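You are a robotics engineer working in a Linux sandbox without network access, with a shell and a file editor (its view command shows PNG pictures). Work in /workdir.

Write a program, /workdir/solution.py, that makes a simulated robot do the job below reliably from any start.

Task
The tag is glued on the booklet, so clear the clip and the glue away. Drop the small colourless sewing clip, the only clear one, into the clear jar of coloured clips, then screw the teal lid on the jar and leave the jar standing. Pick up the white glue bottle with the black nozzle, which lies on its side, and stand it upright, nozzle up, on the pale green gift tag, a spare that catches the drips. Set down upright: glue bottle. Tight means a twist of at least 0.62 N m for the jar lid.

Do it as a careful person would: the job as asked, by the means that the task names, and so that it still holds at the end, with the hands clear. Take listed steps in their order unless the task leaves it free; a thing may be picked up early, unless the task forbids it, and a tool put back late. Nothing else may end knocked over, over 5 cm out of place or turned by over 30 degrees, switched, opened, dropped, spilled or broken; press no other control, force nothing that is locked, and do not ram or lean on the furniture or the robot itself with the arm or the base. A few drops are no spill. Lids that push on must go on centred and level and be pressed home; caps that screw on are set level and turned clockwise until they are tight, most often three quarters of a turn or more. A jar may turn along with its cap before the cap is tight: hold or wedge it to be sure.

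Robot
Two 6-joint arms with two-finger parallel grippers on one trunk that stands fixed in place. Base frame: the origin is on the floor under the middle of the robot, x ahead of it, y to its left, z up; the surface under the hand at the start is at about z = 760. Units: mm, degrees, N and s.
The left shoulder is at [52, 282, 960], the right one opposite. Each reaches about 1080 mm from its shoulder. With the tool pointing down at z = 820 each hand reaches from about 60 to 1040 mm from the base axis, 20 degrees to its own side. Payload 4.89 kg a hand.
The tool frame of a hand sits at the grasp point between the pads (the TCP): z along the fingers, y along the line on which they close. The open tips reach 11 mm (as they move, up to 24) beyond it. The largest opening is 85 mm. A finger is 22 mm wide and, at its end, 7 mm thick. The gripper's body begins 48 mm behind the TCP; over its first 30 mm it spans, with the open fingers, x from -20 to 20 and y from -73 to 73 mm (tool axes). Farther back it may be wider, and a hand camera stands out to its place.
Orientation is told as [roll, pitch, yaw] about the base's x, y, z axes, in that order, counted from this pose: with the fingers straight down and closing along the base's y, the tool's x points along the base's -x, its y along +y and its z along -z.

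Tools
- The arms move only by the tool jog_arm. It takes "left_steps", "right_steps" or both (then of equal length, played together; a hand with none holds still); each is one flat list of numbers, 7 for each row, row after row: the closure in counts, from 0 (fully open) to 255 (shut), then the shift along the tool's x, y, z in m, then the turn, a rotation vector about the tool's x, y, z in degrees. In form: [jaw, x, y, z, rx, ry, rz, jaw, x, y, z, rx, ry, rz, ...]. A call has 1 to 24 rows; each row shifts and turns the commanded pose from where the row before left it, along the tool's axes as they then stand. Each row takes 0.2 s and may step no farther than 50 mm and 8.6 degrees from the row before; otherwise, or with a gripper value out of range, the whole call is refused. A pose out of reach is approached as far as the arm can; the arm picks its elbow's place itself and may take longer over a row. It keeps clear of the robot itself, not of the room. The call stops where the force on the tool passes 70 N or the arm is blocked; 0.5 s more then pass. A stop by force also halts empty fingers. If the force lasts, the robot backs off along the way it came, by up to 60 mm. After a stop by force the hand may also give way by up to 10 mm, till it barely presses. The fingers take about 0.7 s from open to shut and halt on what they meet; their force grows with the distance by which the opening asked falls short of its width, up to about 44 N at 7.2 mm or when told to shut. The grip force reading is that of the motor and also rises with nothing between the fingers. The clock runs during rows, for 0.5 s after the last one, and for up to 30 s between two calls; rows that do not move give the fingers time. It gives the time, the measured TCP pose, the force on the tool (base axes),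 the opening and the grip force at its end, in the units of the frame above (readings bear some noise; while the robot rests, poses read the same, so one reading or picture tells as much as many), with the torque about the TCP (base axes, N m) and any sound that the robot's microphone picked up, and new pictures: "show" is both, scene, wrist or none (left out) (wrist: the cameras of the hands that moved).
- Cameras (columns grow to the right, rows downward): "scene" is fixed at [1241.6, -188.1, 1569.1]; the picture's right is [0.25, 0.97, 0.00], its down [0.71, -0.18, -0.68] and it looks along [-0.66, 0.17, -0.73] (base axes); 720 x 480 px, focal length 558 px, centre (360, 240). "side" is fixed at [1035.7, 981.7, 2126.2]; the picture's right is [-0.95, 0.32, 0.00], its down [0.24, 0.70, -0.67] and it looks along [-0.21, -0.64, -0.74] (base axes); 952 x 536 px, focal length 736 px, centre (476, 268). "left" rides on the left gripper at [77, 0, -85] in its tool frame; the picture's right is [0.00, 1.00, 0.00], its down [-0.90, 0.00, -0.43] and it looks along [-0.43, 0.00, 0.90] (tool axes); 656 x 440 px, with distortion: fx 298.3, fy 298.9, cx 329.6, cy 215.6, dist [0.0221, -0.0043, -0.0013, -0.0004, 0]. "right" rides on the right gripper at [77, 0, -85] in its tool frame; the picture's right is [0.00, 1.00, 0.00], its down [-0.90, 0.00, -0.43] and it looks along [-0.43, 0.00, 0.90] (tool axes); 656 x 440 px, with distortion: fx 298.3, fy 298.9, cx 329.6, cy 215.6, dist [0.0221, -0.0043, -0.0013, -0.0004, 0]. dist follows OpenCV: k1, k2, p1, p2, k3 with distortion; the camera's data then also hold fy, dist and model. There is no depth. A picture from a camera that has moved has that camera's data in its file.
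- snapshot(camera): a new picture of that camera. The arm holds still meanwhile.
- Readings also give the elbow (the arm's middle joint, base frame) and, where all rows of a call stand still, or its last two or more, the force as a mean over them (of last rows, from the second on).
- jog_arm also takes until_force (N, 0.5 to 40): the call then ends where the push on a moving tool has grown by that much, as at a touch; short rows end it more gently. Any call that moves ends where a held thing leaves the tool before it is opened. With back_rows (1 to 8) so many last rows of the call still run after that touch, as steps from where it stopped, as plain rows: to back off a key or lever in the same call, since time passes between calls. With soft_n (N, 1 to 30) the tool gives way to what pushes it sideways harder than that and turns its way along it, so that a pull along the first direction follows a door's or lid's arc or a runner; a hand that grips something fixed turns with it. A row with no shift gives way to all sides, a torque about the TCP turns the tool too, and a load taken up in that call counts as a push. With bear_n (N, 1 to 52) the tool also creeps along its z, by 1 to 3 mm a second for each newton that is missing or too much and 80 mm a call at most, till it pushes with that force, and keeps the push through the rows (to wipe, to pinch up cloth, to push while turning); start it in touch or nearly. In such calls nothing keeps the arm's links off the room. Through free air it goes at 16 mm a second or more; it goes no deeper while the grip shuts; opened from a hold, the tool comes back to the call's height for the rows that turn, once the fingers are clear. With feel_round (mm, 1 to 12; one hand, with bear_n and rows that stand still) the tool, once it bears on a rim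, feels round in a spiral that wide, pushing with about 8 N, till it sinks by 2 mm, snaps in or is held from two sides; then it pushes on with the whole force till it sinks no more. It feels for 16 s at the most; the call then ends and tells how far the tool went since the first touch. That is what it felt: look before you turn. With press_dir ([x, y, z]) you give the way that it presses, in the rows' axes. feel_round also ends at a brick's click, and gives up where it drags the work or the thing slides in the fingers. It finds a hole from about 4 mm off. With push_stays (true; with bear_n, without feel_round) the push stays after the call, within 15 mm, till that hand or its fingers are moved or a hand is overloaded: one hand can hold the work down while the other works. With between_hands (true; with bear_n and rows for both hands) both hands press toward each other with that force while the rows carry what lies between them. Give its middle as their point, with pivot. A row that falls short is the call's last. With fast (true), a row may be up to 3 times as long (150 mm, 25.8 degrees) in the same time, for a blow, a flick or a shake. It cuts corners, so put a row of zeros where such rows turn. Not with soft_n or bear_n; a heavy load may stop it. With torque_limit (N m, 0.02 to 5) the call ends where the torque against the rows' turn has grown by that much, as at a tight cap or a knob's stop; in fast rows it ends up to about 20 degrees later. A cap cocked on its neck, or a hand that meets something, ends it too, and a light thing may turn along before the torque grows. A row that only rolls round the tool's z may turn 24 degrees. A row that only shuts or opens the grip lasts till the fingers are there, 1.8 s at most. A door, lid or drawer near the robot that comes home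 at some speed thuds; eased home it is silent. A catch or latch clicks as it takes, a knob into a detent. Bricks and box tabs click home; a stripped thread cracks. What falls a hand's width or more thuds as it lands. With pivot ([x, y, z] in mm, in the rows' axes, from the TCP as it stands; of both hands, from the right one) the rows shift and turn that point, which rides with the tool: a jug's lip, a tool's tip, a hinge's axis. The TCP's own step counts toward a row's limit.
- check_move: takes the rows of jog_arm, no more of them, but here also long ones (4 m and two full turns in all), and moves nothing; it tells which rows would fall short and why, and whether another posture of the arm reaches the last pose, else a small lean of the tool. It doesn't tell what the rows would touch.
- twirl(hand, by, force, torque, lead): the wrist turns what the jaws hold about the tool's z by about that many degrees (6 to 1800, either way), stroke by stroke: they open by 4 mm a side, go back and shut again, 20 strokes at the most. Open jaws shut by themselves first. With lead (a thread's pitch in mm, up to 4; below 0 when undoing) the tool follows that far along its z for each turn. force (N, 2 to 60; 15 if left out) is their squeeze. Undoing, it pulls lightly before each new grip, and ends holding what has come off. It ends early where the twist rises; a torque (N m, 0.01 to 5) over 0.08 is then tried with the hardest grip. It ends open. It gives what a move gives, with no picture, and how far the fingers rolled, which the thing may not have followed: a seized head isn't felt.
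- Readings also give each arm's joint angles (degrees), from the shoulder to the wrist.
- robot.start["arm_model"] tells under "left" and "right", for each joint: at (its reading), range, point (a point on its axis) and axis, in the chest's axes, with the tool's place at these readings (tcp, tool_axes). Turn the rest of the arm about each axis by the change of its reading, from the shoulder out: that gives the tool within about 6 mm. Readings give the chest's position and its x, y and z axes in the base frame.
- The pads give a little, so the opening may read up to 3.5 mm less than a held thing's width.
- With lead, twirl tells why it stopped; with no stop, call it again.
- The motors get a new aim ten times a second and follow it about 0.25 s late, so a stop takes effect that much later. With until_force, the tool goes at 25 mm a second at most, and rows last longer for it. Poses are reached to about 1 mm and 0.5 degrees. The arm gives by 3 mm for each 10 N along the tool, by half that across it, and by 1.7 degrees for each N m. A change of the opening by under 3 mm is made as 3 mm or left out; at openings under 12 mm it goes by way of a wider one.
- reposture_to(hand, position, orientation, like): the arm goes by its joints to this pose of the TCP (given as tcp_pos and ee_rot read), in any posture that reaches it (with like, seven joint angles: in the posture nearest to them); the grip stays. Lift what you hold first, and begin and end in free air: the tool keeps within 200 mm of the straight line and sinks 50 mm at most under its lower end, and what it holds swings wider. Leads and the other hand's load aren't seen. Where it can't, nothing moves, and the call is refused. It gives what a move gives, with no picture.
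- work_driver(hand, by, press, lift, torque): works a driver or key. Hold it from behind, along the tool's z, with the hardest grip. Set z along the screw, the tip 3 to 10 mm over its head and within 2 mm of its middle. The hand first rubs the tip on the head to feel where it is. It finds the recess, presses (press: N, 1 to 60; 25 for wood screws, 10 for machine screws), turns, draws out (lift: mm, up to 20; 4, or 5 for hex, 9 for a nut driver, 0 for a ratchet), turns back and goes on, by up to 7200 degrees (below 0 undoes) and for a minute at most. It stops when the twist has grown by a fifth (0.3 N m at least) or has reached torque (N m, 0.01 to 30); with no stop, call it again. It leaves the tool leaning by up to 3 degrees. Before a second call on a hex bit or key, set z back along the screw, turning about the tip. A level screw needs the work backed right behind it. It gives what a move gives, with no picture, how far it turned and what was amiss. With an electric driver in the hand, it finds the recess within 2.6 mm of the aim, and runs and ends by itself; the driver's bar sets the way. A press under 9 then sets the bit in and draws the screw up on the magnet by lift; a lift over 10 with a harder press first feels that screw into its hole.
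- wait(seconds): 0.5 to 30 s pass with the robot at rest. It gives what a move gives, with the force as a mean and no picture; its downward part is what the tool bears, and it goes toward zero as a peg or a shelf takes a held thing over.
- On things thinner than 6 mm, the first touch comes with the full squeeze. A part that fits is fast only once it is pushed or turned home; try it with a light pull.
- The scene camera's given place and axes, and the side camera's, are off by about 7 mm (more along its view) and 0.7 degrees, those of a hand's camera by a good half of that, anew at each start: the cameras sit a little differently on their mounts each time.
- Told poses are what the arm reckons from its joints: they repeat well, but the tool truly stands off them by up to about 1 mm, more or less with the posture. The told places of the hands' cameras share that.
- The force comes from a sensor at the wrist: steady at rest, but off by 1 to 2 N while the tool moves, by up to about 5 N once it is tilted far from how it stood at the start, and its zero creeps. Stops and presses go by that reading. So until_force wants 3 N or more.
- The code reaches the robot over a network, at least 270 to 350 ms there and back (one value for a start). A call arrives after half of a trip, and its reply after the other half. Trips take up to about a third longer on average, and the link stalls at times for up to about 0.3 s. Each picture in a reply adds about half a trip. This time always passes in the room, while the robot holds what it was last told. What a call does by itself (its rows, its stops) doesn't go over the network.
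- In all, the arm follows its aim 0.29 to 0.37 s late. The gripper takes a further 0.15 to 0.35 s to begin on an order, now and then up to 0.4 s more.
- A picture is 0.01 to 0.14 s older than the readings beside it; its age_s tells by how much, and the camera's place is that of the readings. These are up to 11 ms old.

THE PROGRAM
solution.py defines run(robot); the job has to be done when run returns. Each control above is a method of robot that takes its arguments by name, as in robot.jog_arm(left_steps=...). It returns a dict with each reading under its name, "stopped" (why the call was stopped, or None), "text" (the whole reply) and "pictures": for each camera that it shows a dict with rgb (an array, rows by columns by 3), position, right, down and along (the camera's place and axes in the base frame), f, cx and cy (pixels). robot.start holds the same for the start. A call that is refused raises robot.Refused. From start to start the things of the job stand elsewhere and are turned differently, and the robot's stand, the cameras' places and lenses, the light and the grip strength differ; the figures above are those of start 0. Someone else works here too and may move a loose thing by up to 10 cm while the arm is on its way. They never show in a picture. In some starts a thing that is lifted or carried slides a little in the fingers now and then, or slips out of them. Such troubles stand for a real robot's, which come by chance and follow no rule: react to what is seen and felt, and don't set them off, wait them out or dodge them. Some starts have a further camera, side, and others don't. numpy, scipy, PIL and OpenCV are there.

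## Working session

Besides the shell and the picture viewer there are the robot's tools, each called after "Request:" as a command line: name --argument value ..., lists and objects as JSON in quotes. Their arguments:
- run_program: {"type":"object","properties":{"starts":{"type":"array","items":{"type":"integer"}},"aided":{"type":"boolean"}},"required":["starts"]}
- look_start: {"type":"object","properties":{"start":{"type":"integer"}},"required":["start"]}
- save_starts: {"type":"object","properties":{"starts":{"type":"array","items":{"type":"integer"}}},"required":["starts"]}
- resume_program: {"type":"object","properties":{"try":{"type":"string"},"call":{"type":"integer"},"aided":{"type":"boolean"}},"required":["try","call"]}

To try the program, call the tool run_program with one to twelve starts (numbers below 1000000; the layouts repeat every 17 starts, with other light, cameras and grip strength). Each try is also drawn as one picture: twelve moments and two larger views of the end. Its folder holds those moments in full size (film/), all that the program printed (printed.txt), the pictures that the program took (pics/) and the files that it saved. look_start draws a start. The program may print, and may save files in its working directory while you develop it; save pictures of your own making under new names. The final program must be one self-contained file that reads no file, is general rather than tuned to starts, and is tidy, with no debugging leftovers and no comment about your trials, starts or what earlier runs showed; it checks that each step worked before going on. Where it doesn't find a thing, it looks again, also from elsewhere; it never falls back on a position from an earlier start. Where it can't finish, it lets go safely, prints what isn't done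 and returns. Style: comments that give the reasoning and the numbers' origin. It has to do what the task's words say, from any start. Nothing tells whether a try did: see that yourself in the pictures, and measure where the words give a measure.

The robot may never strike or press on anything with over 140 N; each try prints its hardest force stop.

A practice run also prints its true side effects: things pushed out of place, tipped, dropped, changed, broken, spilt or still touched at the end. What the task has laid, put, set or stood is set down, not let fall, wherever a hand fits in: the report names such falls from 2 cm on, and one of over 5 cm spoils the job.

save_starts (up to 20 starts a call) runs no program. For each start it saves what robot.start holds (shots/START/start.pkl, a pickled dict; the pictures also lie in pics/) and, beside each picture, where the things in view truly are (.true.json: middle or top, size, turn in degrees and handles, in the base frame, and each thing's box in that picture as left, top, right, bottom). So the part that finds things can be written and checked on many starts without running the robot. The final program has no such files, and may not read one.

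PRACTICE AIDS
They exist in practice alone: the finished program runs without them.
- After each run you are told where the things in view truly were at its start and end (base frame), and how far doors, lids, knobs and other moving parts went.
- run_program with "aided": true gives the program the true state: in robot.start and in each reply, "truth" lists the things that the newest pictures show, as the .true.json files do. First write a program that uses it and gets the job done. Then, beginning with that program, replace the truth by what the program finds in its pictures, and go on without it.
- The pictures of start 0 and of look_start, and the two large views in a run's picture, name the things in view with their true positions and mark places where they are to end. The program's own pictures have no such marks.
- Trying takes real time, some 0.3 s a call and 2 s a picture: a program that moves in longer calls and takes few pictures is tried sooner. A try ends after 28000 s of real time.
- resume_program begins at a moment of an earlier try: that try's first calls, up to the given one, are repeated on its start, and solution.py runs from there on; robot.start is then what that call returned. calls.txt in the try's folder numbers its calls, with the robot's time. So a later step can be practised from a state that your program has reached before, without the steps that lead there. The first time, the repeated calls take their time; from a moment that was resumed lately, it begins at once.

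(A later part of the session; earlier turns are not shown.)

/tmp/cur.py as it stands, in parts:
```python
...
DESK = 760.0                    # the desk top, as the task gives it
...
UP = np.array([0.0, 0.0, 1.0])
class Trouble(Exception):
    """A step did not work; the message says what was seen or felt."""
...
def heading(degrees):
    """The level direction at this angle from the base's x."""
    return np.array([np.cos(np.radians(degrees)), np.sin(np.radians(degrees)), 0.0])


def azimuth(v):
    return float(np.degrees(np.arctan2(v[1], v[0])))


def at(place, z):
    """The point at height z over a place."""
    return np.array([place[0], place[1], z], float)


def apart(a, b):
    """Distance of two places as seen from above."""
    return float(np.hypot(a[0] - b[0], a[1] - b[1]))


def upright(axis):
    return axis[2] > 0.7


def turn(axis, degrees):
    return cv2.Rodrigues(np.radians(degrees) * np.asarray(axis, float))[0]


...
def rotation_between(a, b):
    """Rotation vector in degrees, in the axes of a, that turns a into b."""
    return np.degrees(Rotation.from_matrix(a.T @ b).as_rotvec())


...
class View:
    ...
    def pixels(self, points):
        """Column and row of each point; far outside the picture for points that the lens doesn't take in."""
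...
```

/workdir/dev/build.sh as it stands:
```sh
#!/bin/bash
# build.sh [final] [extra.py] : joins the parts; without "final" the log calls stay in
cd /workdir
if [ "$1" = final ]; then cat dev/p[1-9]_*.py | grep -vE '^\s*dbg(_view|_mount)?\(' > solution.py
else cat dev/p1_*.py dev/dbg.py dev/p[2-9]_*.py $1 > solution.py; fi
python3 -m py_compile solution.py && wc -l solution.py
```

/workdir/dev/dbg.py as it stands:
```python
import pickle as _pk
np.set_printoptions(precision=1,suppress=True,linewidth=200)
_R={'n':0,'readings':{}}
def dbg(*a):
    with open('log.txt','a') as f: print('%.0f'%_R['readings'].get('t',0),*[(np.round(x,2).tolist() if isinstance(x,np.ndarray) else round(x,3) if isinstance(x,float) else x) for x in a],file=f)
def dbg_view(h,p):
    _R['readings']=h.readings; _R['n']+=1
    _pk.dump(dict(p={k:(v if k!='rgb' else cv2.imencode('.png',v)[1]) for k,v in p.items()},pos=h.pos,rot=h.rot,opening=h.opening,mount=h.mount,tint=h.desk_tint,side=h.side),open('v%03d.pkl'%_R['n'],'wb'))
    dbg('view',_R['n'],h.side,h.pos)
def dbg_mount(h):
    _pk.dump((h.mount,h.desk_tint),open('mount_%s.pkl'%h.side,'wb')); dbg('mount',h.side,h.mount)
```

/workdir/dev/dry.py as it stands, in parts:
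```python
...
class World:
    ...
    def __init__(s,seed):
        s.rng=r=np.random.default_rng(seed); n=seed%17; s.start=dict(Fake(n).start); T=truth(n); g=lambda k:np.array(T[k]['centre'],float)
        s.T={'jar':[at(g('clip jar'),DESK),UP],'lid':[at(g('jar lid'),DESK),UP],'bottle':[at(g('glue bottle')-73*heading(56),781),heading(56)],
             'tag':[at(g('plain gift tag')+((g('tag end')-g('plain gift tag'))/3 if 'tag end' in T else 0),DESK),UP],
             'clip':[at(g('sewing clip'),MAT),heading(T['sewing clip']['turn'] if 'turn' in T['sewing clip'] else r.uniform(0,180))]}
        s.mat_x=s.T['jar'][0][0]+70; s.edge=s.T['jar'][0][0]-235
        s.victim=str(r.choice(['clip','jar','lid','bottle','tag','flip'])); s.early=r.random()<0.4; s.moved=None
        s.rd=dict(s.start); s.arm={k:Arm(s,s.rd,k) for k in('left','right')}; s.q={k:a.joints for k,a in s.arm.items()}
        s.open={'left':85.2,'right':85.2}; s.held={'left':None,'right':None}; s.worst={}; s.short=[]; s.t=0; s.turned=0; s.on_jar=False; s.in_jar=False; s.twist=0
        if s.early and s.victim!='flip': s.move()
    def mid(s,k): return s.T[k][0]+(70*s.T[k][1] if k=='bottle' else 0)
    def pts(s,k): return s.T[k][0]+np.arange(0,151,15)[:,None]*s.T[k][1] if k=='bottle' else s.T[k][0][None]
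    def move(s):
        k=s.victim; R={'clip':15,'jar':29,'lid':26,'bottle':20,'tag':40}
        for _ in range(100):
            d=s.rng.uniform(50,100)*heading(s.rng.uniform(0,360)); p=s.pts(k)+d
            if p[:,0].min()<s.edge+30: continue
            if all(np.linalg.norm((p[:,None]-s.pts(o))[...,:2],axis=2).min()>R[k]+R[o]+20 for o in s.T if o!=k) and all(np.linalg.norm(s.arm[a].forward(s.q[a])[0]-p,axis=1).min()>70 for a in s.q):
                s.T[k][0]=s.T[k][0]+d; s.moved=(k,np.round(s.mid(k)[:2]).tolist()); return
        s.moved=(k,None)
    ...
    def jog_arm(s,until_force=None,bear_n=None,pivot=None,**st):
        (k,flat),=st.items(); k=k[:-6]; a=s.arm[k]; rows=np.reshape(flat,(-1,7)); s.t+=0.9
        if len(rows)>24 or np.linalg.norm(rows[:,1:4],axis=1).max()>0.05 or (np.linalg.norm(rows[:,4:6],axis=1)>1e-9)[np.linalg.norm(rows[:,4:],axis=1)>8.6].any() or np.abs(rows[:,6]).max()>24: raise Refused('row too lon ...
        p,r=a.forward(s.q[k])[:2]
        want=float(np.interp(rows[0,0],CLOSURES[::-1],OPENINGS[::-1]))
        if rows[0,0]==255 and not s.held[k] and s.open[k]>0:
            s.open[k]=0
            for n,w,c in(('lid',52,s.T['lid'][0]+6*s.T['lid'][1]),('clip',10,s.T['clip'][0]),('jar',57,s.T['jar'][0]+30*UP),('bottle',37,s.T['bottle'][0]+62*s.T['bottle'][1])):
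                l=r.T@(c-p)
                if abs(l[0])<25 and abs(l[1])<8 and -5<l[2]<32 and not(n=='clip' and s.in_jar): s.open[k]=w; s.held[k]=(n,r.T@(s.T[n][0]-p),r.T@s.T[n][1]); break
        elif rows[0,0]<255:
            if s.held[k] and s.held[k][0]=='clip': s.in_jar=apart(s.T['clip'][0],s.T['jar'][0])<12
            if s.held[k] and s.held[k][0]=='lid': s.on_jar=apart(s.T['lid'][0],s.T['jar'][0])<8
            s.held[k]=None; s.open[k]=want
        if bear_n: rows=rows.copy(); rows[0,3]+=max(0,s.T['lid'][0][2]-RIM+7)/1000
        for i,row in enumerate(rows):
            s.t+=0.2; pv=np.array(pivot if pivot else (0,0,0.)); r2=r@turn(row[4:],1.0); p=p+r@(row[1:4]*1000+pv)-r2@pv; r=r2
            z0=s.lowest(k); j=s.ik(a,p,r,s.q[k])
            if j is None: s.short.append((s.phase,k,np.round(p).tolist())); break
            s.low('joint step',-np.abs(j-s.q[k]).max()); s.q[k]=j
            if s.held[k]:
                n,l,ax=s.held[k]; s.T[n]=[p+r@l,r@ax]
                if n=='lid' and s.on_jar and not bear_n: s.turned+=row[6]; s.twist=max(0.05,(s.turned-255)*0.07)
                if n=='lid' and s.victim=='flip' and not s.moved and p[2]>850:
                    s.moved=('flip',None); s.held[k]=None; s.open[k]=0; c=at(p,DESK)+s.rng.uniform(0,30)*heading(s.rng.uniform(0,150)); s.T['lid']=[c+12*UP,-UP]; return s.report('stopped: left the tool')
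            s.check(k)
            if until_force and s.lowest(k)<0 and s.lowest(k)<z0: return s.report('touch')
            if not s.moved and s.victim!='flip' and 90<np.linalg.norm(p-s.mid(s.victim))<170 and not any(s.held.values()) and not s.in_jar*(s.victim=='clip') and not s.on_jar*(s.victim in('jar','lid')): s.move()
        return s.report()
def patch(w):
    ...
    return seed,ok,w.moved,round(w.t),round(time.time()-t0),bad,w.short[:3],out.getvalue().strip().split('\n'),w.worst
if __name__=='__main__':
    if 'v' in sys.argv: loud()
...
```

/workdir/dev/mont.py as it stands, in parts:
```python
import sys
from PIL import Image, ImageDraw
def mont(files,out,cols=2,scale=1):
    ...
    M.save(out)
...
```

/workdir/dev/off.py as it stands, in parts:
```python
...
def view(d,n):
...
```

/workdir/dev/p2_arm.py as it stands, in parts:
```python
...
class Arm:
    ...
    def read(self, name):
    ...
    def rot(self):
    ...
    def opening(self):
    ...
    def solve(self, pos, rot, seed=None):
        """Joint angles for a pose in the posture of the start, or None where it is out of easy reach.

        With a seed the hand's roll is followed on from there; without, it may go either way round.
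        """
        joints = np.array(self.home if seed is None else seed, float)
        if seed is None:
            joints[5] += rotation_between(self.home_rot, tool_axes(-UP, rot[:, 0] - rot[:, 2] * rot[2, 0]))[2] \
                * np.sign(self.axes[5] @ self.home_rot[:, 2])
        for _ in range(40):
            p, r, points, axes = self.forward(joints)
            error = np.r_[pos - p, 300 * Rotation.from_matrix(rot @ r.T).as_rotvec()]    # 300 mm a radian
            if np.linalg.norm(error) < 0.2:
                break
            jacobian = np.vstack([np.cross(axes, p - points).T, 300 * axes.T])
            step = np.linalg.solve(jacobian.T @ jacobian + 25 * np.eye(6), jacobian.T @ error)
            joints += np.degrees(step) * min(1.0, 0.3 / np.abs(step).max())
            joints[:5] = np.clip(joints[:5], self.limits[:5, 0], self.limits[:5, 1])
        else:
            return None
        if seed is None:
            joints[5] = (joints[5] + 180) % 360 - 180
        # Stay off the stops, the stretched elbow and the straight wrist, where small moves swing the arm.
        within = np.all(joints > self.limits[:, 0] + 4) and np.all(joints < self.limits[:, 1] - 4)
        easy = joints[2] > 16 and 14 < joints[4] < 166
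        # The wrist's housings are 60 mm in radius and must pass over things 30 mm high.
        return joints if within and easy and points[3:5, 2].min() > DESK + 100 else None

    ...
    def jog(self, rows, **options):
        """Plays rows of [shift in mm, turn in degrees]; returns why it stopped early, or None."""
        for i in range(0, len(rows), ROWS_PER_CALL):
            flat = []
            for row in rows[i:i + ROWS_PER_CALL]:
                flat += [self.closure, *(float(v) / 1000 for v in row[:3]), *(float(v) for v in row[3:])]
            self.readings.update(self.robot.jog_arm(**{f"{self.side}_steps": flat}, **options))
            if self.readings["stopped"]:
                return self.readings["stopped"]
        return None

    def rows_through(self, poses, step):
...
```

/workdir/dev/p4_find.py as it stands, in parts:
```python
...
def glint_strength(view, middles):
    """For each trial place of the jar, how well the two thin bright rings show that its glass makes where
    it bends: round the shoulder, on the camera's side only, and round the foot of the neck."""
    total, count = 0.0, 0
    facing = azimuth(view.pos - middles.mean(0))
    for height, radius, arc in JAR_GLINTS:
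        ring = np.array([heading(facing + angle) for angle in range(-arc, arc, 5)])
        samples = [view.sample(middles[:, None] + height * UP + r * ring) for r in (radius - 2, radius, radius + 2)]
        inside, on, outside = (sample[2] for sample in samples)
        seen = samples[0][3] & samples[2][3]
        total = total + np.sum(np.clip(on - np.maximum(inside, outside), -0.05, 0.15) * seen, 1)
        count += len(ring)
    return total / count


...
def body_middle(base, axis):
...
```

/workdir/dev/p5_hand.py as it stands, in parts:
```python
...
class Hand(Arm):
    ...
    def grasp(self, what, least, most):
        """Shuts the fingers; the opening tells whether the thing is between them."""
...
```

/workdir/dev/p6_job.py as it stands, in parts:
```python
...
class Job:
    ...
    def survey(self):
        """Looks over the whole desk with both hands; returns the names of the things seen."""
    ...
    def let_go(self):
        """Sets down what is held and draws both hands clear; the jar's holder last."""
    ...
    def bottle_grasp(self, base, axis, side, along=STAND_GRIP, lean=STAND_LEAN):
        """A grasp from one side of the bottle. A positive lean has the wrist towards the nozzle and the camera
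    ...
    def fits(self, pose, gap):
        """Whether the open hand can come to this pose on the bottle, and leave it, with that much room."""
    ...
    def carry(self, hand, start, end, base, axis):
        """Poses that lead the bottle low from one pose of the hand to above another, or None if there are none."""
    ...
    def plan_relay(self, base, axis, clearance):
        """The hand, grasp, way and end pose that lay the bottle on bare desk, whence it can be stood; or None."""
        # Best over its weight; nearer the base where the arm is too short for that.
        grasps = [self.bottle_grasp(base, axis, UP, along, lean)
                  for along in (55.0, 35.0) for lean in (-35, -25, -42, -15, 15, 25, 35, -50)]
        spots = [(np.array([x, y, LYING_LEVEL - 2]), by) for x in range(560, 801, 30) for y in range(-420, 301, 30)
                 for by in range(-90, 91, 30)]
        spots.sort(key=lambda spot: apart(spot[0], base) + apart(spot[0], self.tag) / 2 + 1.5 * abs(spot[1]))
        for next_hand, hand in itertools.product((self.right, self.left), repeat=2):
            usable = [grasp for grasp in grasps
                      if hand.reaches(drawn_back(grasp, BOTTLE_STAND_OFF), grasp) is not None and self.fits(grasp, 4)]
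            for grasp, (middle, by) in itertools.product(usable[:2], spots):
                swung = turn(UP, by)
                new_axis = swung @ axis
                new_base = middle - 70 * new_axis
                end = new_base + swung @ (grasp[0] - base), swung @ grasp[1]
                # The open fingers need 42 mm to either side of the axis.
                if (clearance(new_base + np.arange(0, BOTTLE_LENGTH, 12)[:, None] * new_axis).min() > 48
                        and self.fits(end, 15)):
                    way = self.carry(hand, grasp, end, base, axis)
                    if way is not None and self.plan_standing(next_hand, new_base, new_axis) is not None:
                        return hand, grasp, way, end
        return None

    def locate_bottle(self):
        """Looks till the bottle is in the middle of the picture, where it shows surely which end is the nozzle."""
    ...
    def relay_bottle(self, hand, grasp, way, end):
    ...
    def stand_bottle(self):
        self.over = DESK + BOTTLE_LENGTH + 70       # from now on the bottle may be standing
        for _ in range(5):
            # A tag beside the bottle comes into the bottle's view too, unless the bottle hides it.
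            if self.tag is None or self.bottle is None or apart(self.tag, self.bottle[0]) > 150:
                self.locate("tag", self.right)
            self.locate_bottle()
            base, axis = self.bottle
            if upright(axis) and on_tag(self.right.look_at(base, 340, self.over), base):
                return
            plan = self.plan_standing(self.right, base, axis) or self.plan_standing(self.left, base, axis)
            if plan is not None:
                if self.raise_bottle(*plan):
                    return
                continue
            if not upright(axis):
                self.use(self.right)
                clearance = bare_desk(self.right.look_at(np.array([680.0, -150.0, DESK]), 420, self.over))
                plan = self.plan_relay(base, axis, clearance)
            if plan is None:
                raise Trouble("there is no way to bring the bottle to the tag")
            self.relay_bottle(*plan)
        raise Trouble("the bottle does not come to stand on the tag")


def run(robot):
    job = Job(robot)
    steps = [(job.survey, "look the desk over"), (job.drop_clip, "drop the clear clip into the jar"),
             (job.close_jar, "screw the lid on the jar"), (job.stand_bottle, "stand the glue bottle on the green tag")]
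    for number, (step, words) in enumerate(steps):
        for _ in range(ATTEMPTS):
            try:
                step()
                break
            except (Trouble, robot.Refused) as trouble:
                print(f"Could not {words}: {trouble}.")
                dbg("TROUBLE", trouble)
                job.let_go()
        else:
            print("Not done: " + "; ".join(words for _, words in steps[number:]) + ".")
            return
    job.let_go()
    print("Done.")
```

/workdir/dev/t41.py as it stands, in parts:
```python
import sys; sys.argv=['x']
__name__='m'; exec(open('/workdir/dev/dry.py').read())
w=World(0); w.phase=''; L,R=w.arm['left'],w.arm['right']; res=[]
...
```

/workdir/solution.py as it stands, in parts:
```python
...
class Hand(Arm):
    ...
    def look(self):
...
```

```bash
cd /workdir && cat > dev/t48.py <<'E'
exec(open('/workdir/dev/off.py').read())
ims=[]
for n in (10,11,12):
    v=view('runs/035_start56',n); c=v.pixels([[700,80,800.]])[0].astype(int); r=90 if n<12 else 50
    ims.append(cv2.resize(v.rgb[max(c[1]-r,0):c[1]+r,c[0]-r:c[0]+r],(420,420),interpolation=cv2.INTER_CUBIC))
mont(ims,'view/a.png',3,1.0)
E
python3 dev/t48.py
python3 - <<'E'
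s=open('/workdir/dev/dry.py').read()
s=s.replace("""            d=s.rng.uniform(50,100)*heading(s.rng.uniform(0,360)); p=s.pts(k)+d
""","""            d=s.rng.uniform(50,100)*heading(s.rng.uniform(0,360)); Rz=turn(UP,s.rng.uniform(-180,180)); m=s.mid(k); p=(s.pts(k)-m)@Rz.T+m+d
""")
s=s.replace("R[k]+R[o]+20 for o in s.T if o!=k)","R[k]+R[o]+20 for o in s.T if o!=k and (k,o)!=('bottle','tag'))")
s=s.replace("s.T[k][0]=s.T[k][0]+d; s.moved=(k,np.round(s.mid(k)[:2]).tolist()); return","s.T[k]=[p[0],Rz@s.T[k][1]]; s.moved=(k,np.round(s.mid(k)[:2]).tolist(),round(azimuth(s.T[k][1]))); return")
s=s.replace("s.early=r.random()<0.4; s.moved=None","s.early=r.random()<0.4; s.moved=None\n        if 'LATE' in os.environ: s.victim='bottle'; s.early=False")
s=s.replace("if not s.moved and s.victim!='flip' and 90<","if not s.moved and s.victim!='flip' and not('LATE' in os.environ and s.mid('bottle')[0]>860) and 90<")
open('/workdir/dev/dry.py','w').write(s)
E
export OMP_NUM_THREADS=1; LATE=1 timeout 570 python3 dev/dry.py 0 170 2>&1 | cut -c1-330 | tail -40
```

```text
9 True ('bottle', [691.0, -207.0], -154) 303 3 {} [('stand_bottle', 'right', [611.0, 81.0, 892.0]), ('stand_bottle', 'right', [611.0, 78.0, 890.0])] 
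13 True ('bottle', [796.0, -121.0], -143) 299 3 {} [('stand_bottle', 'right', [798.0, -182.0, 892.0]), ('stand_bottle', 'right', [797.0, -185.0, 890.0])] 
31 True ('bottle', [655.0, -155.0], -130) 300 3 {} [('stand_bottle', 'right', [627.0, 27.0, 902.0]), ('stand_bottle', 'right', [627.0, 27.0, 902.0])] 
35 True ('bottle', [790.0, -64.0], -124) 298 3 {} [('stand_bottle', 'right', [587.0, 58.0, 909.0]), ('stand_bottle', 'right', [586.0, 52.0, 905.0])] 
52 True ('bottle', [662.0, -136.0], -135) 292 3 {} [('stand_bottle', 'right', [587.0, 58.0, 909.0]), ('stand_bottle', 'right', [586.0, 52.0, 905.0])] 
61 True ('bottle', [602.0, -55.0], -125) 298 3 {} [('stand_bottle', 'right', [609.0, 87.0, 895.0]), ('stand_bottle', 'right', [609.0, 87.0, 895.0])] 
82 True ('bottle', [627.0, -66.0], -146) 301 3 {} [('stand_bottle', 'right', [627.0, 27.0, 902.0]), ('stand_bottle', 'right', [627.0, 26.0, 902.0])] 
91 True ('bottle', [743.0, -236.0], -158) 304 3 {} [('stand_bottle', 'right', [609.0, 78.0, 895.0]), ('stand_bottle', 'right', [609.0, 78.0, 895.0])] 
110 False ('bottle', [685.0, -45.0], -169) 363 6 {} [] [' stand the glue bottle on the green tag.', ' there is no way to bring the bottle to the tag.']
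111 True ('bottle', [719.0, -202.0], -85) 303 3 {} [('stand_bottle', 'right', [611.0, 81.0, 892.0]), ('stand_bottle', 'right', [611.0, 78.0, 890.0])] 
142 True ('bottle', [722.0, -277.0], -157) 304 3 {} [('stand_bottle', 'right', [609.0, 85.0, 900.0]), ('stand_bottle', 'right', [609.0, 81.0, 898.0])] 
167 True ('bottle', [734.0, -184.0], -153) 301 3 {} [('stand_bottle', 'right', [626.0, 24.0, 900.0]), ('stand_bottle', 'right', [625.0, 20.0, 898.0])] 
169 of 170 ok; cpu max 6
{'link-link': 80, 'link-hand': 31, 'link-desk': 12, 'hand-desk': 8, 'hand-jar': 2, 'hand-lid': 23, 'hand-bottle': 7, 'link-jar': 27, 'link-bottle': 53, 'link-lid': 96, 'joint step': -19}
```

View /workdir/view/a.png

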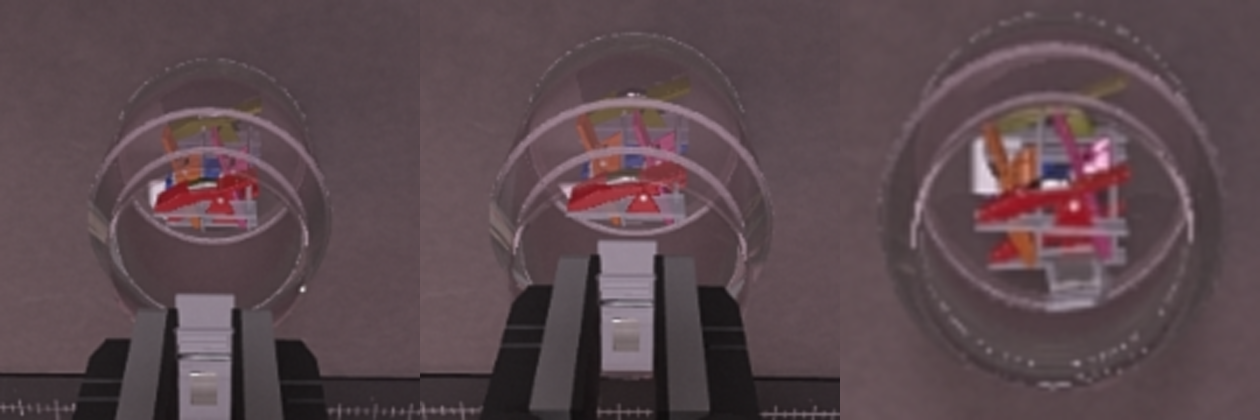

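```bash
cd /workdir && cat > dev/t49.py <<'E'
import os; os.environ['LATE']='1'
src=open('/workdir/dev/dry.py').read().split("if __name__")[0]; exec(src)
for seed in (9,31,13,110):
    w=World(seed); patch(w); J=[]
    _i=Job.__init__
    def init(s,r): _i(s,r); J.append(s)
    Job.__init__=init
    with contextlib.redirect_stdout(io.StringIO()): run(w)
    Job.__init__=_i; j=J[0]
    print(seed,w.moved,'jar',j.jar,'tag',j.tag,'bottle',j.bottle,[ (h.side,h.pos,h.rot[:,2],h.joints) for h in j.hands][1],w.short[:4])
E
python3 dev/t49.py
```

```text
9 ('bottle', [691.0, -207.0], -154) jar [750.  30. 760.] tag [610.67 -11.   760.  ] bottle (array([610.67, -11.  , 760.  ]), array([0., 0., 1.])) ('right', array([ 440., -480., 1160.]), array([ 0.,  0., -1.]), array([-29.36, -17.76, 102.29,  84.53,  90.  , -29.37])) [('stand_bottle', 'right', [611.0, 81.0, 892.0]), ('stand_bottle', 'right', [611.0, 78.0, 890.0])]
31 ('bottle', [655.0, -155.0], -130) jar [750.  30. 760.] tag [599.33 -76.33 760.  ] bottle (array([599.33, -76.33, 760.  ]), array([0., 0., 1.])) ('right', array([ 440., -480., 1160.]), array([ 0.,  0., -1.]), array([-29.34, -17.75, 102.29,  84.55,  90.  , -29.35])) [('stand_bottle', 'right', [627.0, 27.0, 902.0]), ('stand_bottle', 'right', [627.0, 27.0, 902.0])]
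13 ('bottle', [796.0, -121.0], -143) jar [800.  30. 760.] tag [ 774. -271.  760.] bottle (array([ 774., -271.,  760.]), array([0., 0., 1.])) ('right', array([ 440., -480., 1160.]), array([ 0.,  0., -1.]), array([-29.32, -17.7 , 102.28,  84.58,  90.  , -29.34])) [('stand_bottle', 'right', [798.0, -182.0, 892.0]), ('stand_bottle', 'right', [797.0, -185.0, 890.0])]
110 ('bottle', [685.0, -45.0], -169) jar [700.  30. 760.] tag [ 638.33 -287.67  760.  ] bottle (array([753.41, -31.1 , 778.57]), array([-0.98, -0.2 , -0.  ])) ('right', array([ 439.99, -480.01, 1160.  ]), array([ 0., -0., -1.]), array([-29.33, -17.73, 102.29,  84.55,  89.99, -29.34])) []
```

```bash
cd /workdir && python3 - <<'E'
def sub(f,a,b):
    s=open(f).read(); assert s.count(a)==1,(f,a,s.count(a)); open(f,'w').write(s.replace(a,b))
sub('dev/p6_job.py','''        # Best over its weight; nearer the base where the arm is too short for that.
''','''        # Best over its weight; nearer an end where the arm is too short for that, or the jar is in the way.
''')
sub('dev/p6_job.py','for along in (55.0, 35.0) for lean','for along in (55, 35, 80, 20) for lean')
E
export OMP_NUM_THREADS=1; LATE=1 python3 dev/dry.py 110 111 | cut -c1-300;  LATE=1 timeout 550 python3 dev/dry.py 170 330 2>&1 | grep -v True | cut -c1-330 | tail
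```

```text
110 True ('bottle', [685.0, -45.0], -169) 339 3 {} [] 
1 of 1 ok; cpu max 3
{'link-link': 80, 'link-hand': 31, 'link-desk': 12, 'hand-desk': 8, 'hand-jar': 2, 'hand-lid': 23, 'hand-bottle': 31, 'link-jar': 57, 'link-bottle': 53, 'link-lid': 96, 'joint step': -14}
317 False ('bottle', [764.0, -48.0], -9) 608 7 {} [] [' stand the glue bottle on the green tag.', ' the fingers shut to 0 mm, which is not the bottle.']
159 of 160 ok; cpu max 7
{'link-link': 80, 'link-hand': 31, 'link-desk': 12, 'hand-desk': 8, 'hand-jar': 2, 'hand-lid': 23, 'hand-bottle': 4, 'link-jar': 26, 'link-bottle': 53, 'link-lid': 96, 'joint step': -19}
```

```bash
cd /workdir && cat > dev/scat.py <<'E'

# ---- practice only: lays the bottle down at random near the tag or the jar, then stands it again
def run(robot):
    class R:
        Refused=robot.Refused
        def __getattr__(s,k): return getattr(robot,k)
    r=R(); r.start=dict(robot.start); r.start['pictures']={k:robot.snapshot(camera=k)['pictures'][k] for k in('left','right')}
    job=Job(r); job.over=DESK+220; job.survey(); hand=job.right
    rng=np.random.default_rng(SEED)
    def scatter():
        job.locate_bottle(); base,axis=job.bottle
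        for _ in range(4000):
            c=job.tag if rng.random()<0.65 else job.jar
            mid=c+rng.uniform(20,150)*heading(rng.uniform(0,360)); ax=heading(rng.uniform(0,360)); nb=at(mid,779)-70*ax
            pts=nb+np.arange(0,151,15)[:,None]*ax
            if pts[:,0].min()<job.jar[0]-200 or pts[:,0].max()>job.jar[0]+75 or pts[:,1].min()<-430 or min(apart(p,job.jar) for p in pts)<70: continue
            if upright(axis): grasp=job.bottle_grasp(base,axis,-heading(rng.uniform(-100,100))); end=job.bottle_grasp(nb,ax,UP)
            else:
                lean=rng.choice([-35,-25,-15,15]); grasp=job.bottle_grasp(base,axis,UP,55,lean); end=job.bottle_grasp(nb,ax,UP,55,lean)
            if hand.solve(*grasp) is None or hand.solve(*end) is None or np.linalg.norm(rotation_between(grasp[1],end[1]))>150: continue
            if not job.fits(grasp,8) or not job.fits(end,4): continue
            way=job.carry(hand,grasp,end,base,axis)
            if way is None: continue
            job.relay_bottle(hand,grasp,way,end); dbg('SCATTER',job.bottle[0],azimuth(job.bottle[1]),'tag',job.tag)
            job.bottle=job.bottle[0]+rng.uniform(50,100)*heading(rng.uniform(0,360)),job.bottle[1]
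            return
        raise Trouble('no scatter')
    for k in range(CYCLES):
        for step in (scatter,job.stand_bottle):
            for _ in range(5):
                try: step(); dbg('OK',step.__name__); break
                except (Trouble,robot.Refused) as t:
                    print(k,step.__name__,str(t)[:70]); dbg('TROUBLE',t); job.let_go()
    job.let_go()
E
(cat dev/scat.py; echo "SEED=1; CYCLES=8") > dev/x.py; dev/build.sh dev/x.py; for s in 50 57 64 60; do grep -n "" runs/035_start$s/log.txt | grep -A4 "jar_in 0.0[12]" | grep -E "jar_in|view" | head -2 | cut -c1-80; done; sed -n '150,165p' runs/035_start50/calls.txt | cut -c1-110
```

```text
1734 solution.py
131:245 jar_in 0.024 [750.0, 32.4, 760.0] [749.6, 29.4, 760.0]
132:254 view 21 right [662.3, -311.8, 1000.5]
146:253 jar_in 0.015 [749.18, -17.28, 760.0] [749.98, -19.48, 760.0]
147:261 view 21 right [611.7, -19.2, 1016.1]
119:256 jar_in 0.02 [800.2, 32.8, 760.0] [800.6, 30.8, 760.0]
120:264 view 21 right [784.9, -264.8, 1009.7]
174:266 jar_in 0.015 [750.58, 31.08, 760.0] [750.18, 30.08, 760.0]
175:275 view 21 right [621.4, -13.9, 1004.0]
150 253.5 s wait
151 253.8 s snapshot
152 258.1 s jog_arm
153 259.4 s wait
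154 259.7 s snapshot
155 263.7 s jog_arm
156 265.2 s wait
157 265.5 s snapshot
158 267.1 s jog_arm
159 272.7 s jog_arm
160 274.8 s jog_arm
161 276.2 s wait
162 276.4 s snapshot
163 278.4 s jog_arm
164 279.9 s jog_arm
165 282.8 s jog_arm
```

Request:
resume_program --try "035_start50" --call 151

```text
start 50: the program ran to its end; ended at 1213 s after 508 calls; force stops 0; side effects: none; picture: runs/036_start50/film.png
truly, at the start (base frame, mm): sewing clip middle [850.0, 24.0, 765.0], turned -112.0 degrees; clip jar middle [750.0, 30.0, 793.0], turned -90.0 degrees; glue bottle middle [951.0, 14.0, 782.0], turned 146.0 degrees; plain gift tag middle [657.0, -307.0, 760.0], turned -39.0 degrees; tag end middle [640.0, -328.0, 760.0], turned to 0.0 degrees (shut 0.0, open 80.0); jar lid middle [750.0, 160.0, 766.0], turned -90.0 degrees; clip jaw middle [749.0, 26.0, 789.0], turned to -0.0 degrees (shut 0.0, open 32.0); sewing clip middle [752.0, 28.0, 789.0], turned -90.0 degrees; clip jaw middle [752.0, 22.0, 779.0], turned to -0.0 degrees (shut 0.0, open 32.0); sewing clip middle [750.0, 25.0, 779.0], turned 0.0 degrees; sewing clip middle [750.0, 38.0, 779.0], turned 0.0 degrees; clip jaw middle [737.0, 28.0, 769.0], turned to -0.0 degrees (shut 0.0, open 32.0); clip jaw middle [752.0, 35.0, 779.0], turned to -0.0 degrees (shut 0.0, open 32.0); sewing clip middle [739.0, 30.0, 769.0], turned -90.0 degrees; clip jaw middle [751.0, 32.0, 769.0], turned to -0.0 degrees (shut 0.0, open 32.0); clip jaw middle [762.0, 28.0, 769.0], turned to -0.0 degrees (shut 0.0, open 32.0)
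truly, at the end (base frame, mm): sewing clip middle [735.0, 20.0, 776.0], turned 125.0 degrees; clip jar middle [750.0, 30.0, 793.0], turned -89.0 degrees; glue bottle middle [651.0, -313.0, 835.0], turned -45.0 degrees; plain gift tag middle [657.0, -307.0, 760.0], turned -39.0 degrees
truly, parts that move: tag end turns from 0 (shut) to 80 (open) degrees: 0 at the start, -0.2 to 0.3 on the way, 0 at the end; clip jaw turns from 0 (shut) to 32 (open) degrees: -0 at the start, -0 to -0 on the way, -0 at the end; clip jaw turns from 0 (shut) to 32 (open) degrees: -0 at the start, -0 to -0 on the way, -0 at the end; clip jaw turns from 0 (shut) to 32 (open) degrees: -0 at the start, -0 to -0 on the way, -0 at the end; clip jaw turns from 0 (shut) to 32 (open) degrees: -0 at the start, -0 to -0 on the way, -0 at the end; clip jaw turns from 0 (shut) to 32 (open) degrees: -0 at the start, -0 to -0 on the way, -0 at the end; clip jaw turns from 0 (shut) to 32 (open) degrees: -0 at the start, -0 to -0 on the way, -0 at the end; tin lid turns from 0 (shut) to 115 (open) degrees: -0 at the start, -0 to -0 on the way, -0 at the end
1 scatter the right arm was stopped in row 21 (right hand): the held thing left 
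7 stand_bottle the tag is nowhere to be seen
```

```bash
cd /workdir && sed 's/array(//g' runs/036_start50/log.txt | grep -E 'SCATTER|OK|TROUBLE|saw bottle|on tag|lies at|miss|grasp|upright' | sed -E 's/([0-9]\.[0-9]{2})[0-9]+/\1/g' | sed -n '/SCATTER/,$p' | grep -vE 'grasp|lies at|upright' | cut -c1-130 | head -100
```

```text
373 SCATTER [605.47, -379.76, 778.37] 76.86 tag [651.92, -313.54, 760.0]
373 OK scatter
383   saw bottle ([ 604.6, -380.7,  781. ]), [0.2, 1. , 0. ]))
386   saw bottle ([ 604.7, -380.6,  781. ]), [0.2, 1. , 0. ]))
425 on tag [21, 29] 1.0 0.0
425 OK stand_bottle
433   saw bottle ([ 649.6, -313.7,  760. ]), [0., 0., 1.]))
460 TROUBLE the right arm was stopped in row 21 (right hand): the held thing left the tool; the commanded pose is now the measured
480   saw bottle ([ 726.4, -393.6,  781. ]), [-0.7,  0.7,  0. ]))
485   saw bottle ([ 726.4, -392.8,  781. ]), [-0.7,  0.7,  0. ]))
520 SCATTER [562.0, -299.6, 781.1] -10.67 tag [651.92, -313.54, 760.0]
520 OK scatter
526   saw bottle ([ 560.1, -299.6,  781. ]), [ 1. , -0.2,  0. ]))
529   saw bottle ([ 560.5, -299.4,  781. ]), [ 1. , -0.2,  0. ]))
566 on tag [21, 28] 1.0 0.0
566 OK stand_bottle
574   saw bottle ([ 647.3, -312.1,  760. ]), [0., 0., 1.]))
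608 SCATTER [621.52, -347.85, 782.53] 6.23 tag [651.92, -313.54, 760.0]
608 OK scatter
614   saw bottle ([ 621.6, -347.6,  781. ]), [1. , 0.1, 0. ]))
617   saw bottle ([ 621.5, -346.9,  781. ]), [1. , 0.1, 0. ]))
655 on tag [21, 29] 1.0 0.0
655 OK stand_bottle
663   saw bottle ([ 647.8, -312.7,  760. ]), [0., 0., 1.]))
697 SCATTER [696.78, -323.79, 781.81] 79.97 tag [651.93, -313.43, 760.0]
697 OK scatter
705   saw bottle ([ 698.9, -325.4,  781. ]), [0.2, 1. , 0. ]))
708   saw bottle ([ 698.5, -325.3,  781. ]), [0.2, 1. , 0. ]))
748 on tag [22, 29] 1.0 0.0
748 OK stand_bottle
756   saw bottle ([ 649.7, -314.1,  760. ]), [0., 0., 1.]))
791 SCATTER [589.14, -224.62, 778.69] 27.32 tag [651.66, -313.0, 760.0]
791 OK scatter
796   saw bottle ([ 586.9, -220.6,  781. ]), [0.9, 0.5, 0. ]))
800   saw bottle ([ 586.9, -220.7,  781. ]), [0.9, 0.5, 0. ]))
838 on tag [23, 29] 1.0 0.0
838 OK stand_bottle
845   saw bottle ([ 647.6, -313.2,  760. ]), [0., 0., 1.]))
878 SCATTER [721.76, -357.13, 780.83] 67.28 tag [651.45, -313.01, 760.0]
878 OK scatter
885   saw bottle ([ 721.6, -356.3,  781. ]), [0.4, 0.9, 0. ]))
889   saw bottle ([ 721.6, -356.8,  781. ]), [0.4, 0.9, 0. ]))
927 on tag [20, 29] 1.0 0.0
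927 OK stand_bottle
934   saw bottle ([ 649.8, -313. ,  760. ]), [0., 0., 1.]))
968 SCATTER [658.01, -370.34, 781.8] 78.42 tag [651.87, -313.04, 760.0]
968 OK scatter
975   saw bottle ([ 662.5, -371.3,  781. ]), [0.2, 1. , 0. ]))
979   saw bottle ([ 662.1, -370.8,  781. ]), [0.2, 1. , 0. ]))
1018 on tag [22, 28] 1.0 0.0
1018 OK stand_bottle
1026   saw bottle ([ 649.8, -313.9,  760. ]), [0., 0., 1.]))
1061 SCATTER [597.08, -359.6, 780.64] 22.31 tag [651.87, -313.04, 760.0]
1061 OK scatter
1066   saw bottle ([ 596.2, -358.3,  781. ]), [0.9, 0.4, 0. ]))
1072   saw bottle ([ 596.3, -358.1,  781. ]), [0.9, 0.4, 0. ]))
1082   saw bottle ([ 596.6, -358.2,  781. ]), [0.9, 0.4, 0. ]))
1114   saw bottle ([ 596. , -357.9,  781. ]), [0.9, 0.4, 0. ]))
1152 TROUBLE the tag is nowhere to be seen
1166   saw bottle ([ 596.3, -358.4,  781. ]), [0.9, 0.4, 0. ]))
1204 on tag [21, 29] 1.0 0.0
1204 OK stand_bottle
```

```bash
cd /workdir && python3 - <<'E'
def sub(f,a,b):
    s=open(f).read(); assert s.count(a)==1,(f,a,s.count(a)); open(f,'w').write(s.replace(a,b))
sub('dev/p6_job.py','apart(self.tag, self.bottle[0]) > 150','apart(self.tag, body_middle(*self.bottle)) > 150')
E
(cat dev/scat.py; echo "SEED=2; CYCLES=8") > dev/x.py; dev/build.sh dev/x.py; grep -nE "^1(4|5)[0-9] .*snapshot" runs/035_start57/calls.txt | cut -c1-60
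```

```text
1734 solution.py
149:149 252.9 s snapshot
153:153 261.6 s snapshot
156:156 266.1 s snapshot
159:159 270.6 s snapshot
```

Request:
resume_program --try "035_start57" --call 153

```text
start 57: the program ran to its end; ended at 1057 s after 432 calls; force stops 0; side effects: none; picture: runs/037_start57/film.png
truly, at the start (base frame, mm): sewing clip middle [846.0, 102.0, 765.0], turned 72.0 degrees; clip jar middle [750.0, -20.0, 793.0], turned -90.0 degrees; glue bottle middle [951.0, -36.0, 782.0], turned 146.0 degrees; plain gift tag middle [613.0, -11.0, 760.0], turned -29.0 degrees; jar lid middle [750.0, 110.0, 766.0], turned -90.0 degrees; tag end middle [600.0, -34.0, 760.0], turned to 0.0 degrees (shut 0.0, open 80.0); clip jaw middle [847.0, 104.0, 767.0], turned to -0.0 degrees (shut 0.0, open 32.0); plain gift tag middle [860.0, 412.0, 760.0], turned 38.0 degrees; sewing clip middle [750.0, -12.0, 779.0], turned 0.0 degrees; tag end middle [876.0, 390.0, 760.0], turned to 0.0 degrees (shut 0.0, open 80.0); sewing clip middle [752.0, -22.0, 789.0], turned -90.0 degrees; clip jaw middle [749.0, -24.0, 789.0], turned to -0.0 degrees (shut 0.0, open 32.0); clip jaw middle [752.0, -15.0, 779.0], turned to -0.0 degrees (shut 0.0, open 32.0); sewing clip middle [750.0, -25.0, 779.0], turned 0.0 degrees; sewing clip middle [739.0, -20.0, 769.0], turned -90.0 degrees; clip jaw middle [737.0, -22.0, 769.0], turned to -0.0 degrees (shut 0.0, open 32.0)
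truly, at the end (base frame, mm): sewing clip middle [736.0, -17.0, 792.0], turned 170.0 degrees; clip jar middle [750.0, -20.0, 793.0], turned -89.0 degrees; glue bottle middle [607.0, -18.0, 835.0], turned -119.0 degrees; plain gift tag middle [612.0, -11.0, 760.0], turned -29.0 degrees
truly, parts that move: tag end turns from 0 (shut) to 80 (open) degrees: 0 at the start, 0 to 0 on the way, 0 at the end; clip jaw turns from 0 (shut) to 32 (open) degrees: -0 at the start, -0 to -0 on the way, -0 at the end; tag end turns from 0 (shut) to 80 (open) degrees: 0 at the start, 0 to 0 on the way, 0 at the end; clip jaw turns from 0 (shut) to 32 (open) degrees: -0 at the start, -0 to -0 on the way, -0 at the end; clip jaw turns from 0 (shut) to 32 (open) degrees: -0 at the start, -0 to -0 on the way, -0 at the end; clip jaw turns from 0 (shut) to 32 (open) degrees: -0 at the start, -0 to -0 on the way, -0 at the end; tag end turns from 0 (shut) to 80 (open) degrees: 0 at the start, -0.1 to 0.4 on the way, 0.1 at the end; clip jaw turns from 0 (shut) to 32 (open) degrees: -0 at the start, -0 to -0 on the way, -0 at the end
```

```bash
cd /workdir && sed 's/array(//g' runs/037_start57/log.txt | grep -E 'SCATTER|TROUBLE|on tag|miss|set_down' | cut -c1-120; sed 's/array(//g' runs/03[67]_start5[07]/log.txt | grep 'lies at' | python3 -c "
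import sys,re
v=[min(float(x) for x in re.findall(r'-?\d+\.\d+',l.split('] [')[1])) for l in sys.stdin]; print(len(v),[round(x,2) for x in sorted(v)[:10]])"
```

```text
377 set_down True [0.13, 0.72, 8.12] [-0.7, -0.9, -0.9] [0.11, -0.11, -0.06]
380 SCATTER [658.72, -215.72, 787.37] 114.198 tag [607.51, -18.66, 760.0]
427 set_down True [-0.12, 0.39, 1.01] [-2.3, -1.5, 1.7] [0.02, -0.25, -0.29]
432 on tag [22, 28] 1.0 0.0
469 set_down True [-0.16, 0.11, 1.37] [-1.3, -1.3, 1.1] [0.01, -0.13, -0.07]
473 SCATTER [660.78, 56.17, 780.86] -107.357 tag [608.29, -18.5, 760.0]
516 set_down True [0.52, 0.27, 1.88] [-1.3, -1.6, -0.1] [0.07, -0.08, 0.11]
521 on tag [22, 29] 1.0 0.0
559 set_down True [0.69, -0.45, 3.47] [-0.6, -0.7, 0.1] [0.09, -0.1, 0.0]
562 SCATTER [601.76, -42.72, 781.84] 65.875 tag [608.29, -18.5, 760.0]
607 set_down True [0.11, -0.1, 1.41] [-1.4, -1.3, 1.1] [-0.03, -0.06, -0.09]
612 on tag [23, 29] 1.0 0.0
648 set_down True [-0.24, -0.27, 0.47] [-1.4, -0.7, 0.3] [0.1, -0.09, -0.1]
652 SCATTER [568.08, -162.46, 780.31] 4.844 tag [608.29, -18.5, 760.0]
692 set_down True [0.1, 0.52, 2.13] [-0.6, -1.0, 0.8] [0.09, 0.01, 0.12]
697 on tag [22, 29] 1.0 0.0
732 set_down True [1.02, 0.71, 3.47] [-1.1, -0.4, 1.0] [0.07, -0.07, 0.01]
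736 SCATTER [605.12, -70.48, 782.0] 75.586 tag [608.67, -18.47, 760.0]
780 set_down True [-0.08, -0.49, -0.78] [-2.2, -1.2, 2.8] [-0.12, -0.13, -0.21]
784 on tag [22, 28] 1.0 0.0
821 set_down True [0.67, 0.17, 2.37] [-1.5, -0.6, -1.5] [0.08, -0.19, -0.03]
825 SCATTER [557.69, -138.76, 781.26] 23.388 tag [608.67, -18.47, 760.0]
865 set_down True [1.04, 0.36, 1.12] [-0.6, -0.6, 1.7] [0.0, 0.05, 0.06]
870 on tag [22, 29] 1.0 0.0
906 set_down True [0.55, 0.59, 1.37] [-0.4, -0.2, 1.0] [-0.01, 0.01, 0.0]
910 SCATTER [674.38, -12.47, 780.42] -138.3 tag [608.6, -18.1, 760.0]
954 set_down True [-0.23, 0.23, 1.19] [-1.1, -1.2, 0.5] [0.05, -0.07, 0.1]
959 on tag [23, 29] 1.0 0.0
996 set_down True [0.12, 0.37, 3.27] [-1.5, -0.8, 0.7] [0.06, -0.26, -0.16]
1000 SCATTER [561.04, 85.14, 781.65] -63.398 tag [607.64, -18.05, 760.0]
1042 set_down True [-0.14, 0.08, 1.4] [-0.5, -1.1, 1.1] [0.16, -0.01, 0.14]
1046 on tag [23, 29] 1.0 0.0
38 [1.1, 1.13, 1.14, 1.16, 1.17, 1.17, 1.18, 1.19, 1.19, 1.2]
```

```bash
cd /workdir && python3 - <<'E'
import re
def sub(f,a,b,n=1):
    s=open(f).read(); assert s.count(a)==n,(f,a,s.count(a)); open(f,'w').write(s.replace(a,b))
s=open('dev/p1_base.py').read()
open('dev/p1_base.py','w').write('''"""Drops the clear clip into the jar, screws the lid on, and stands the glue bottle on the green tag.

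Everything is found with the two hand cameras, which are first calibrated on the cutting mat's print. Things may be
moved or may slip at any time, so each place is confirmed from close by just before it is used, and each grasp by the
fingers' opening. A step that goes wrong raises Trouble; the hands then set down what they hold, draw clear, and the
step begins again with a fresh look.

The bottle lies too far out to be stood in one go: it is laid on bare desk first and taken anew from there.
"""
'''+s)
sub('dev/p2_arm.py','''            self.readings.update(self.robot.jog_arm(**{f"{self.side}_steps": flat}, **options))
''','''            try:
                self.readings.update(self.robot.jog_arm(**{f"{self.side}_steps": flat}, **options))
            except self.robot.Refused as refusal:
                raise Trouble(f"a move of the {self.side} arm was refused ({refusal})") from refusal
''')
sub('dev/p2_arm.py','Joint angles for a pose in the posture of the start, or None','Joint angles for a pose, with the elbow up as it is at first, or None')
for f in ('dev/p3_view.py','dev/p4_find.py'):
    s=open(f).read()
    s=s.replace('For each trial place of the jar','For each supposed place of the jar')
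    s=re.sub(r'\btrials\b','candidates',s); s=re.sub(r'\btrial\b','candidate',s); open(f,'w').write(s)
sub('dev/p6_job.py','''            except (Trouble, robot.Refused) as trouble:
                print(f"Could not {words}: {trouble}.")
''','''            except (Trouble, ValueError, cv2.error) as trouble:     # the last two: a picture that gave no fit
                print(f"An attempt to {words} was broken off: {trouble}.")
''')
E
dev/build.sh final; awk 'length>120{print FILENAME":"FNR": "$0}' dev/p[1-6]_*.py | grep -v 'dbg('; python3 - <<'E'
import ast,re,collections
src=open('/workdir/solution.py').read(); t=ast.parse(src)
defs=set()
for n in ast.walk(t):
    if isinstance(n,(ast.FunctionDef,ast.ClassDef)): defs.add(n.name)
for n in t.body:
    if isinstance(n,ast.Assign):
        for x in ast.walk(n):
            if isinstance(x,ast.Name) and isinstance(x.ctx,ast.Store): defs.add(x.id)
    if isinstance(n,(ast.Import,ast.ImportFrom)): defs|={a.asname or a.name for a in n.names}
use=collections.Counter([n.id for n in ast.walk(t) if isinstance(n,ast.Name) and isinstance(n.ctx,ast.Load)]+[n.attr for n in ast.walk(t) if isinstance(n,ast.Attribute) and isinstance(n.ctx,ast.Load)])
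print('unused',[d for d in defs if not use[d]])
print('attrs',{n.attr for n in ast.walk(t) if isinstance(n,ast.Attribute) and isinstance(n.ctx,ast.Store) and not use[n.attr]})
for f in ast.walk(t):
    if isinstance(f,ast.FunctionDef):
        st={n.id for n in ast.walk(f) if isinstance(n,ast.Name) and isinstance(n.ctx,ast.Store)}|{a.arg for a in f.args.args}
        ld={n.id for n in ast.walk(f) if isinstance(n,ast.Name) and isinstance(n.ctx,ast.Load)}
        if st-ld-{'_','self'}: print(f.name,st-ld-{'_','self'})
        sh=st&defs&{n.name for n in t.body if isinstance(n,ast.FunctionDef)}
        if sh: print('shadows',f.name,sh)
print('dbg' in src, re.findall(r'.*\b(?:trial|tried|earlier|runs?)\b.*',src))
E
```

```text
1673 solution.py
dev/p4_find.py:30:     return cv2.morphologyEx(image.astype(np.uint8 if image.dtype == bool else np.float32), cv2.MORPH_OPEN, disc(diameter))
dev/p4_find.py:109:     teal = (view.red < -0.3) & (view.blue > -0.05 + np.minimum(view.red + 0.3, 0)) & (view.blue < 0.25) & (view.clear > 0)
dev/p4_find.py:363:         candidates = best + np.array(list(itertools.product(*(np.arange(-a, a + b / 2, b) for a, b in zip(spans, steps)))))
dev/p4_find.py:365:         middles = base + heights[:, None] * axis + aside * across + (nearer + np.radians(lean) * (heights[:, None] - 40)) * ahead
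dev/p6_job.py:9: CLIP_GRIPS = [(0, 0.0, CLIP_WIDTH + 12), (0, 9.0, CLIP_WIDTH + 6), (0, -9.0, CLIP_WIDTH + 6), (90, 0.0, CLIP_LENGTH + 8)]
dev/p6_job.py:168:             if self.room([pose], opening, floor=DESK + 30) > 2 and hand.reaches(raised(pose, 60), raised(pose, -5)) is not None:
dev/p6_job.py:253:             choice = next((k for k, pose in enumerate(poses) if hand.reaches(pose, raised(pose, -40)) is not None), None)
dev/p6_job.py:287:             if gap > 1 and holder.reaches(raised(way[0], 110), *way) is not None and turner.reaches(*strokes) is not None:
dev/p6_job.py:290:                 plans.append((2 * min(gap, 20) + min(wrist, 160) - abs(abs(bearing) - 110) / 5 + 5 * (holder is self.right),
dev/p6_job.py:315:         poses = ((self.lid + LID_BELOW_TCP * UP, pointing_down(yaw + by)) for by in sorted(range(-180, 180, 15), key=abs))
dev/p6_job.py:456:         tipped = level @ turn((0, 1, 0), -HOOK_TIP)         # low on the camera's side, so the wrist leans off the holder
dev/p6_job.py:513:             step = float(np.clip((TWIST_WANTED - twist) / TWIST_PER_DEGREE, 2.0, STROKE - stroke + 1 if stroke else 6.0))
dev/p6_job.py:697:             if pose and self.room([pose], BOTTLE_OPENING, ["bottle"]) > 8 and hand.reaches(raised(pose, 25), pose) is not None:
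unused ['run', 'minimize']
attrs set()
shadows glint_strength {'outside'}
raise_bottle {'end'}
False ["    Rows run along the base's x and columns along its y. What lies in that level has its true size.", '    """Places a round convex body so that its silhouette runs along an outline in the picture.', '    the reds out, so the place where it was last seen is tried too."""', '        """An earlier attempt may have left the lid on the jar; its size in the picture tells how high it lies."""', 'def run(robot):']
```

```bash
cd /workdir && grep -n "reaches(" dev/p[2-6]_*.py | cut -c1-170
```

```text
dev/p2_arm.py:93:    def reaches(self, *poses):
dev/p6_job.py:168:            if self.room([pose], opening, floor=DESK + 30) > 2 and hand.reaches(raised(pose, 60), raised(pose, -5)) is not None:
dev/p6_job.py:253:            choice = next((k for k, pose in enumerate(poses) if hand.reaches(pose, raised(pose, -40)) is not None), None)
dev/p6_job.py:287:            if gap > 1 and holder.reaches(raised(way[0], 110), *way) is not None and turner.reaches(*strokes) is not None:
dev/p6_job.py:317:                     and hand.reaches(raised(pose, 45), pose) is not None), None)
dev/p6_job.py:419:                     and all(arm.reaches(raised(pose, 45), pose) is not None for arm in self.hands)), None)
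dev/p6_job.py:593:                return None if hand.reaches(*poses) is None else way
dev/p6_job.py:622:                      if hand.reaches(drawn_back(grasp, BOTTLE_STAND_OFF), grasp) is not None and self.fits(grasp, 4)]
dev/p6_job.py:697:            if pose and self.room([pose], BOTTLE_OPENING, ["bottle"]) > 8 and hand.reaches(raised(pose, 25), pose) is not None:
```

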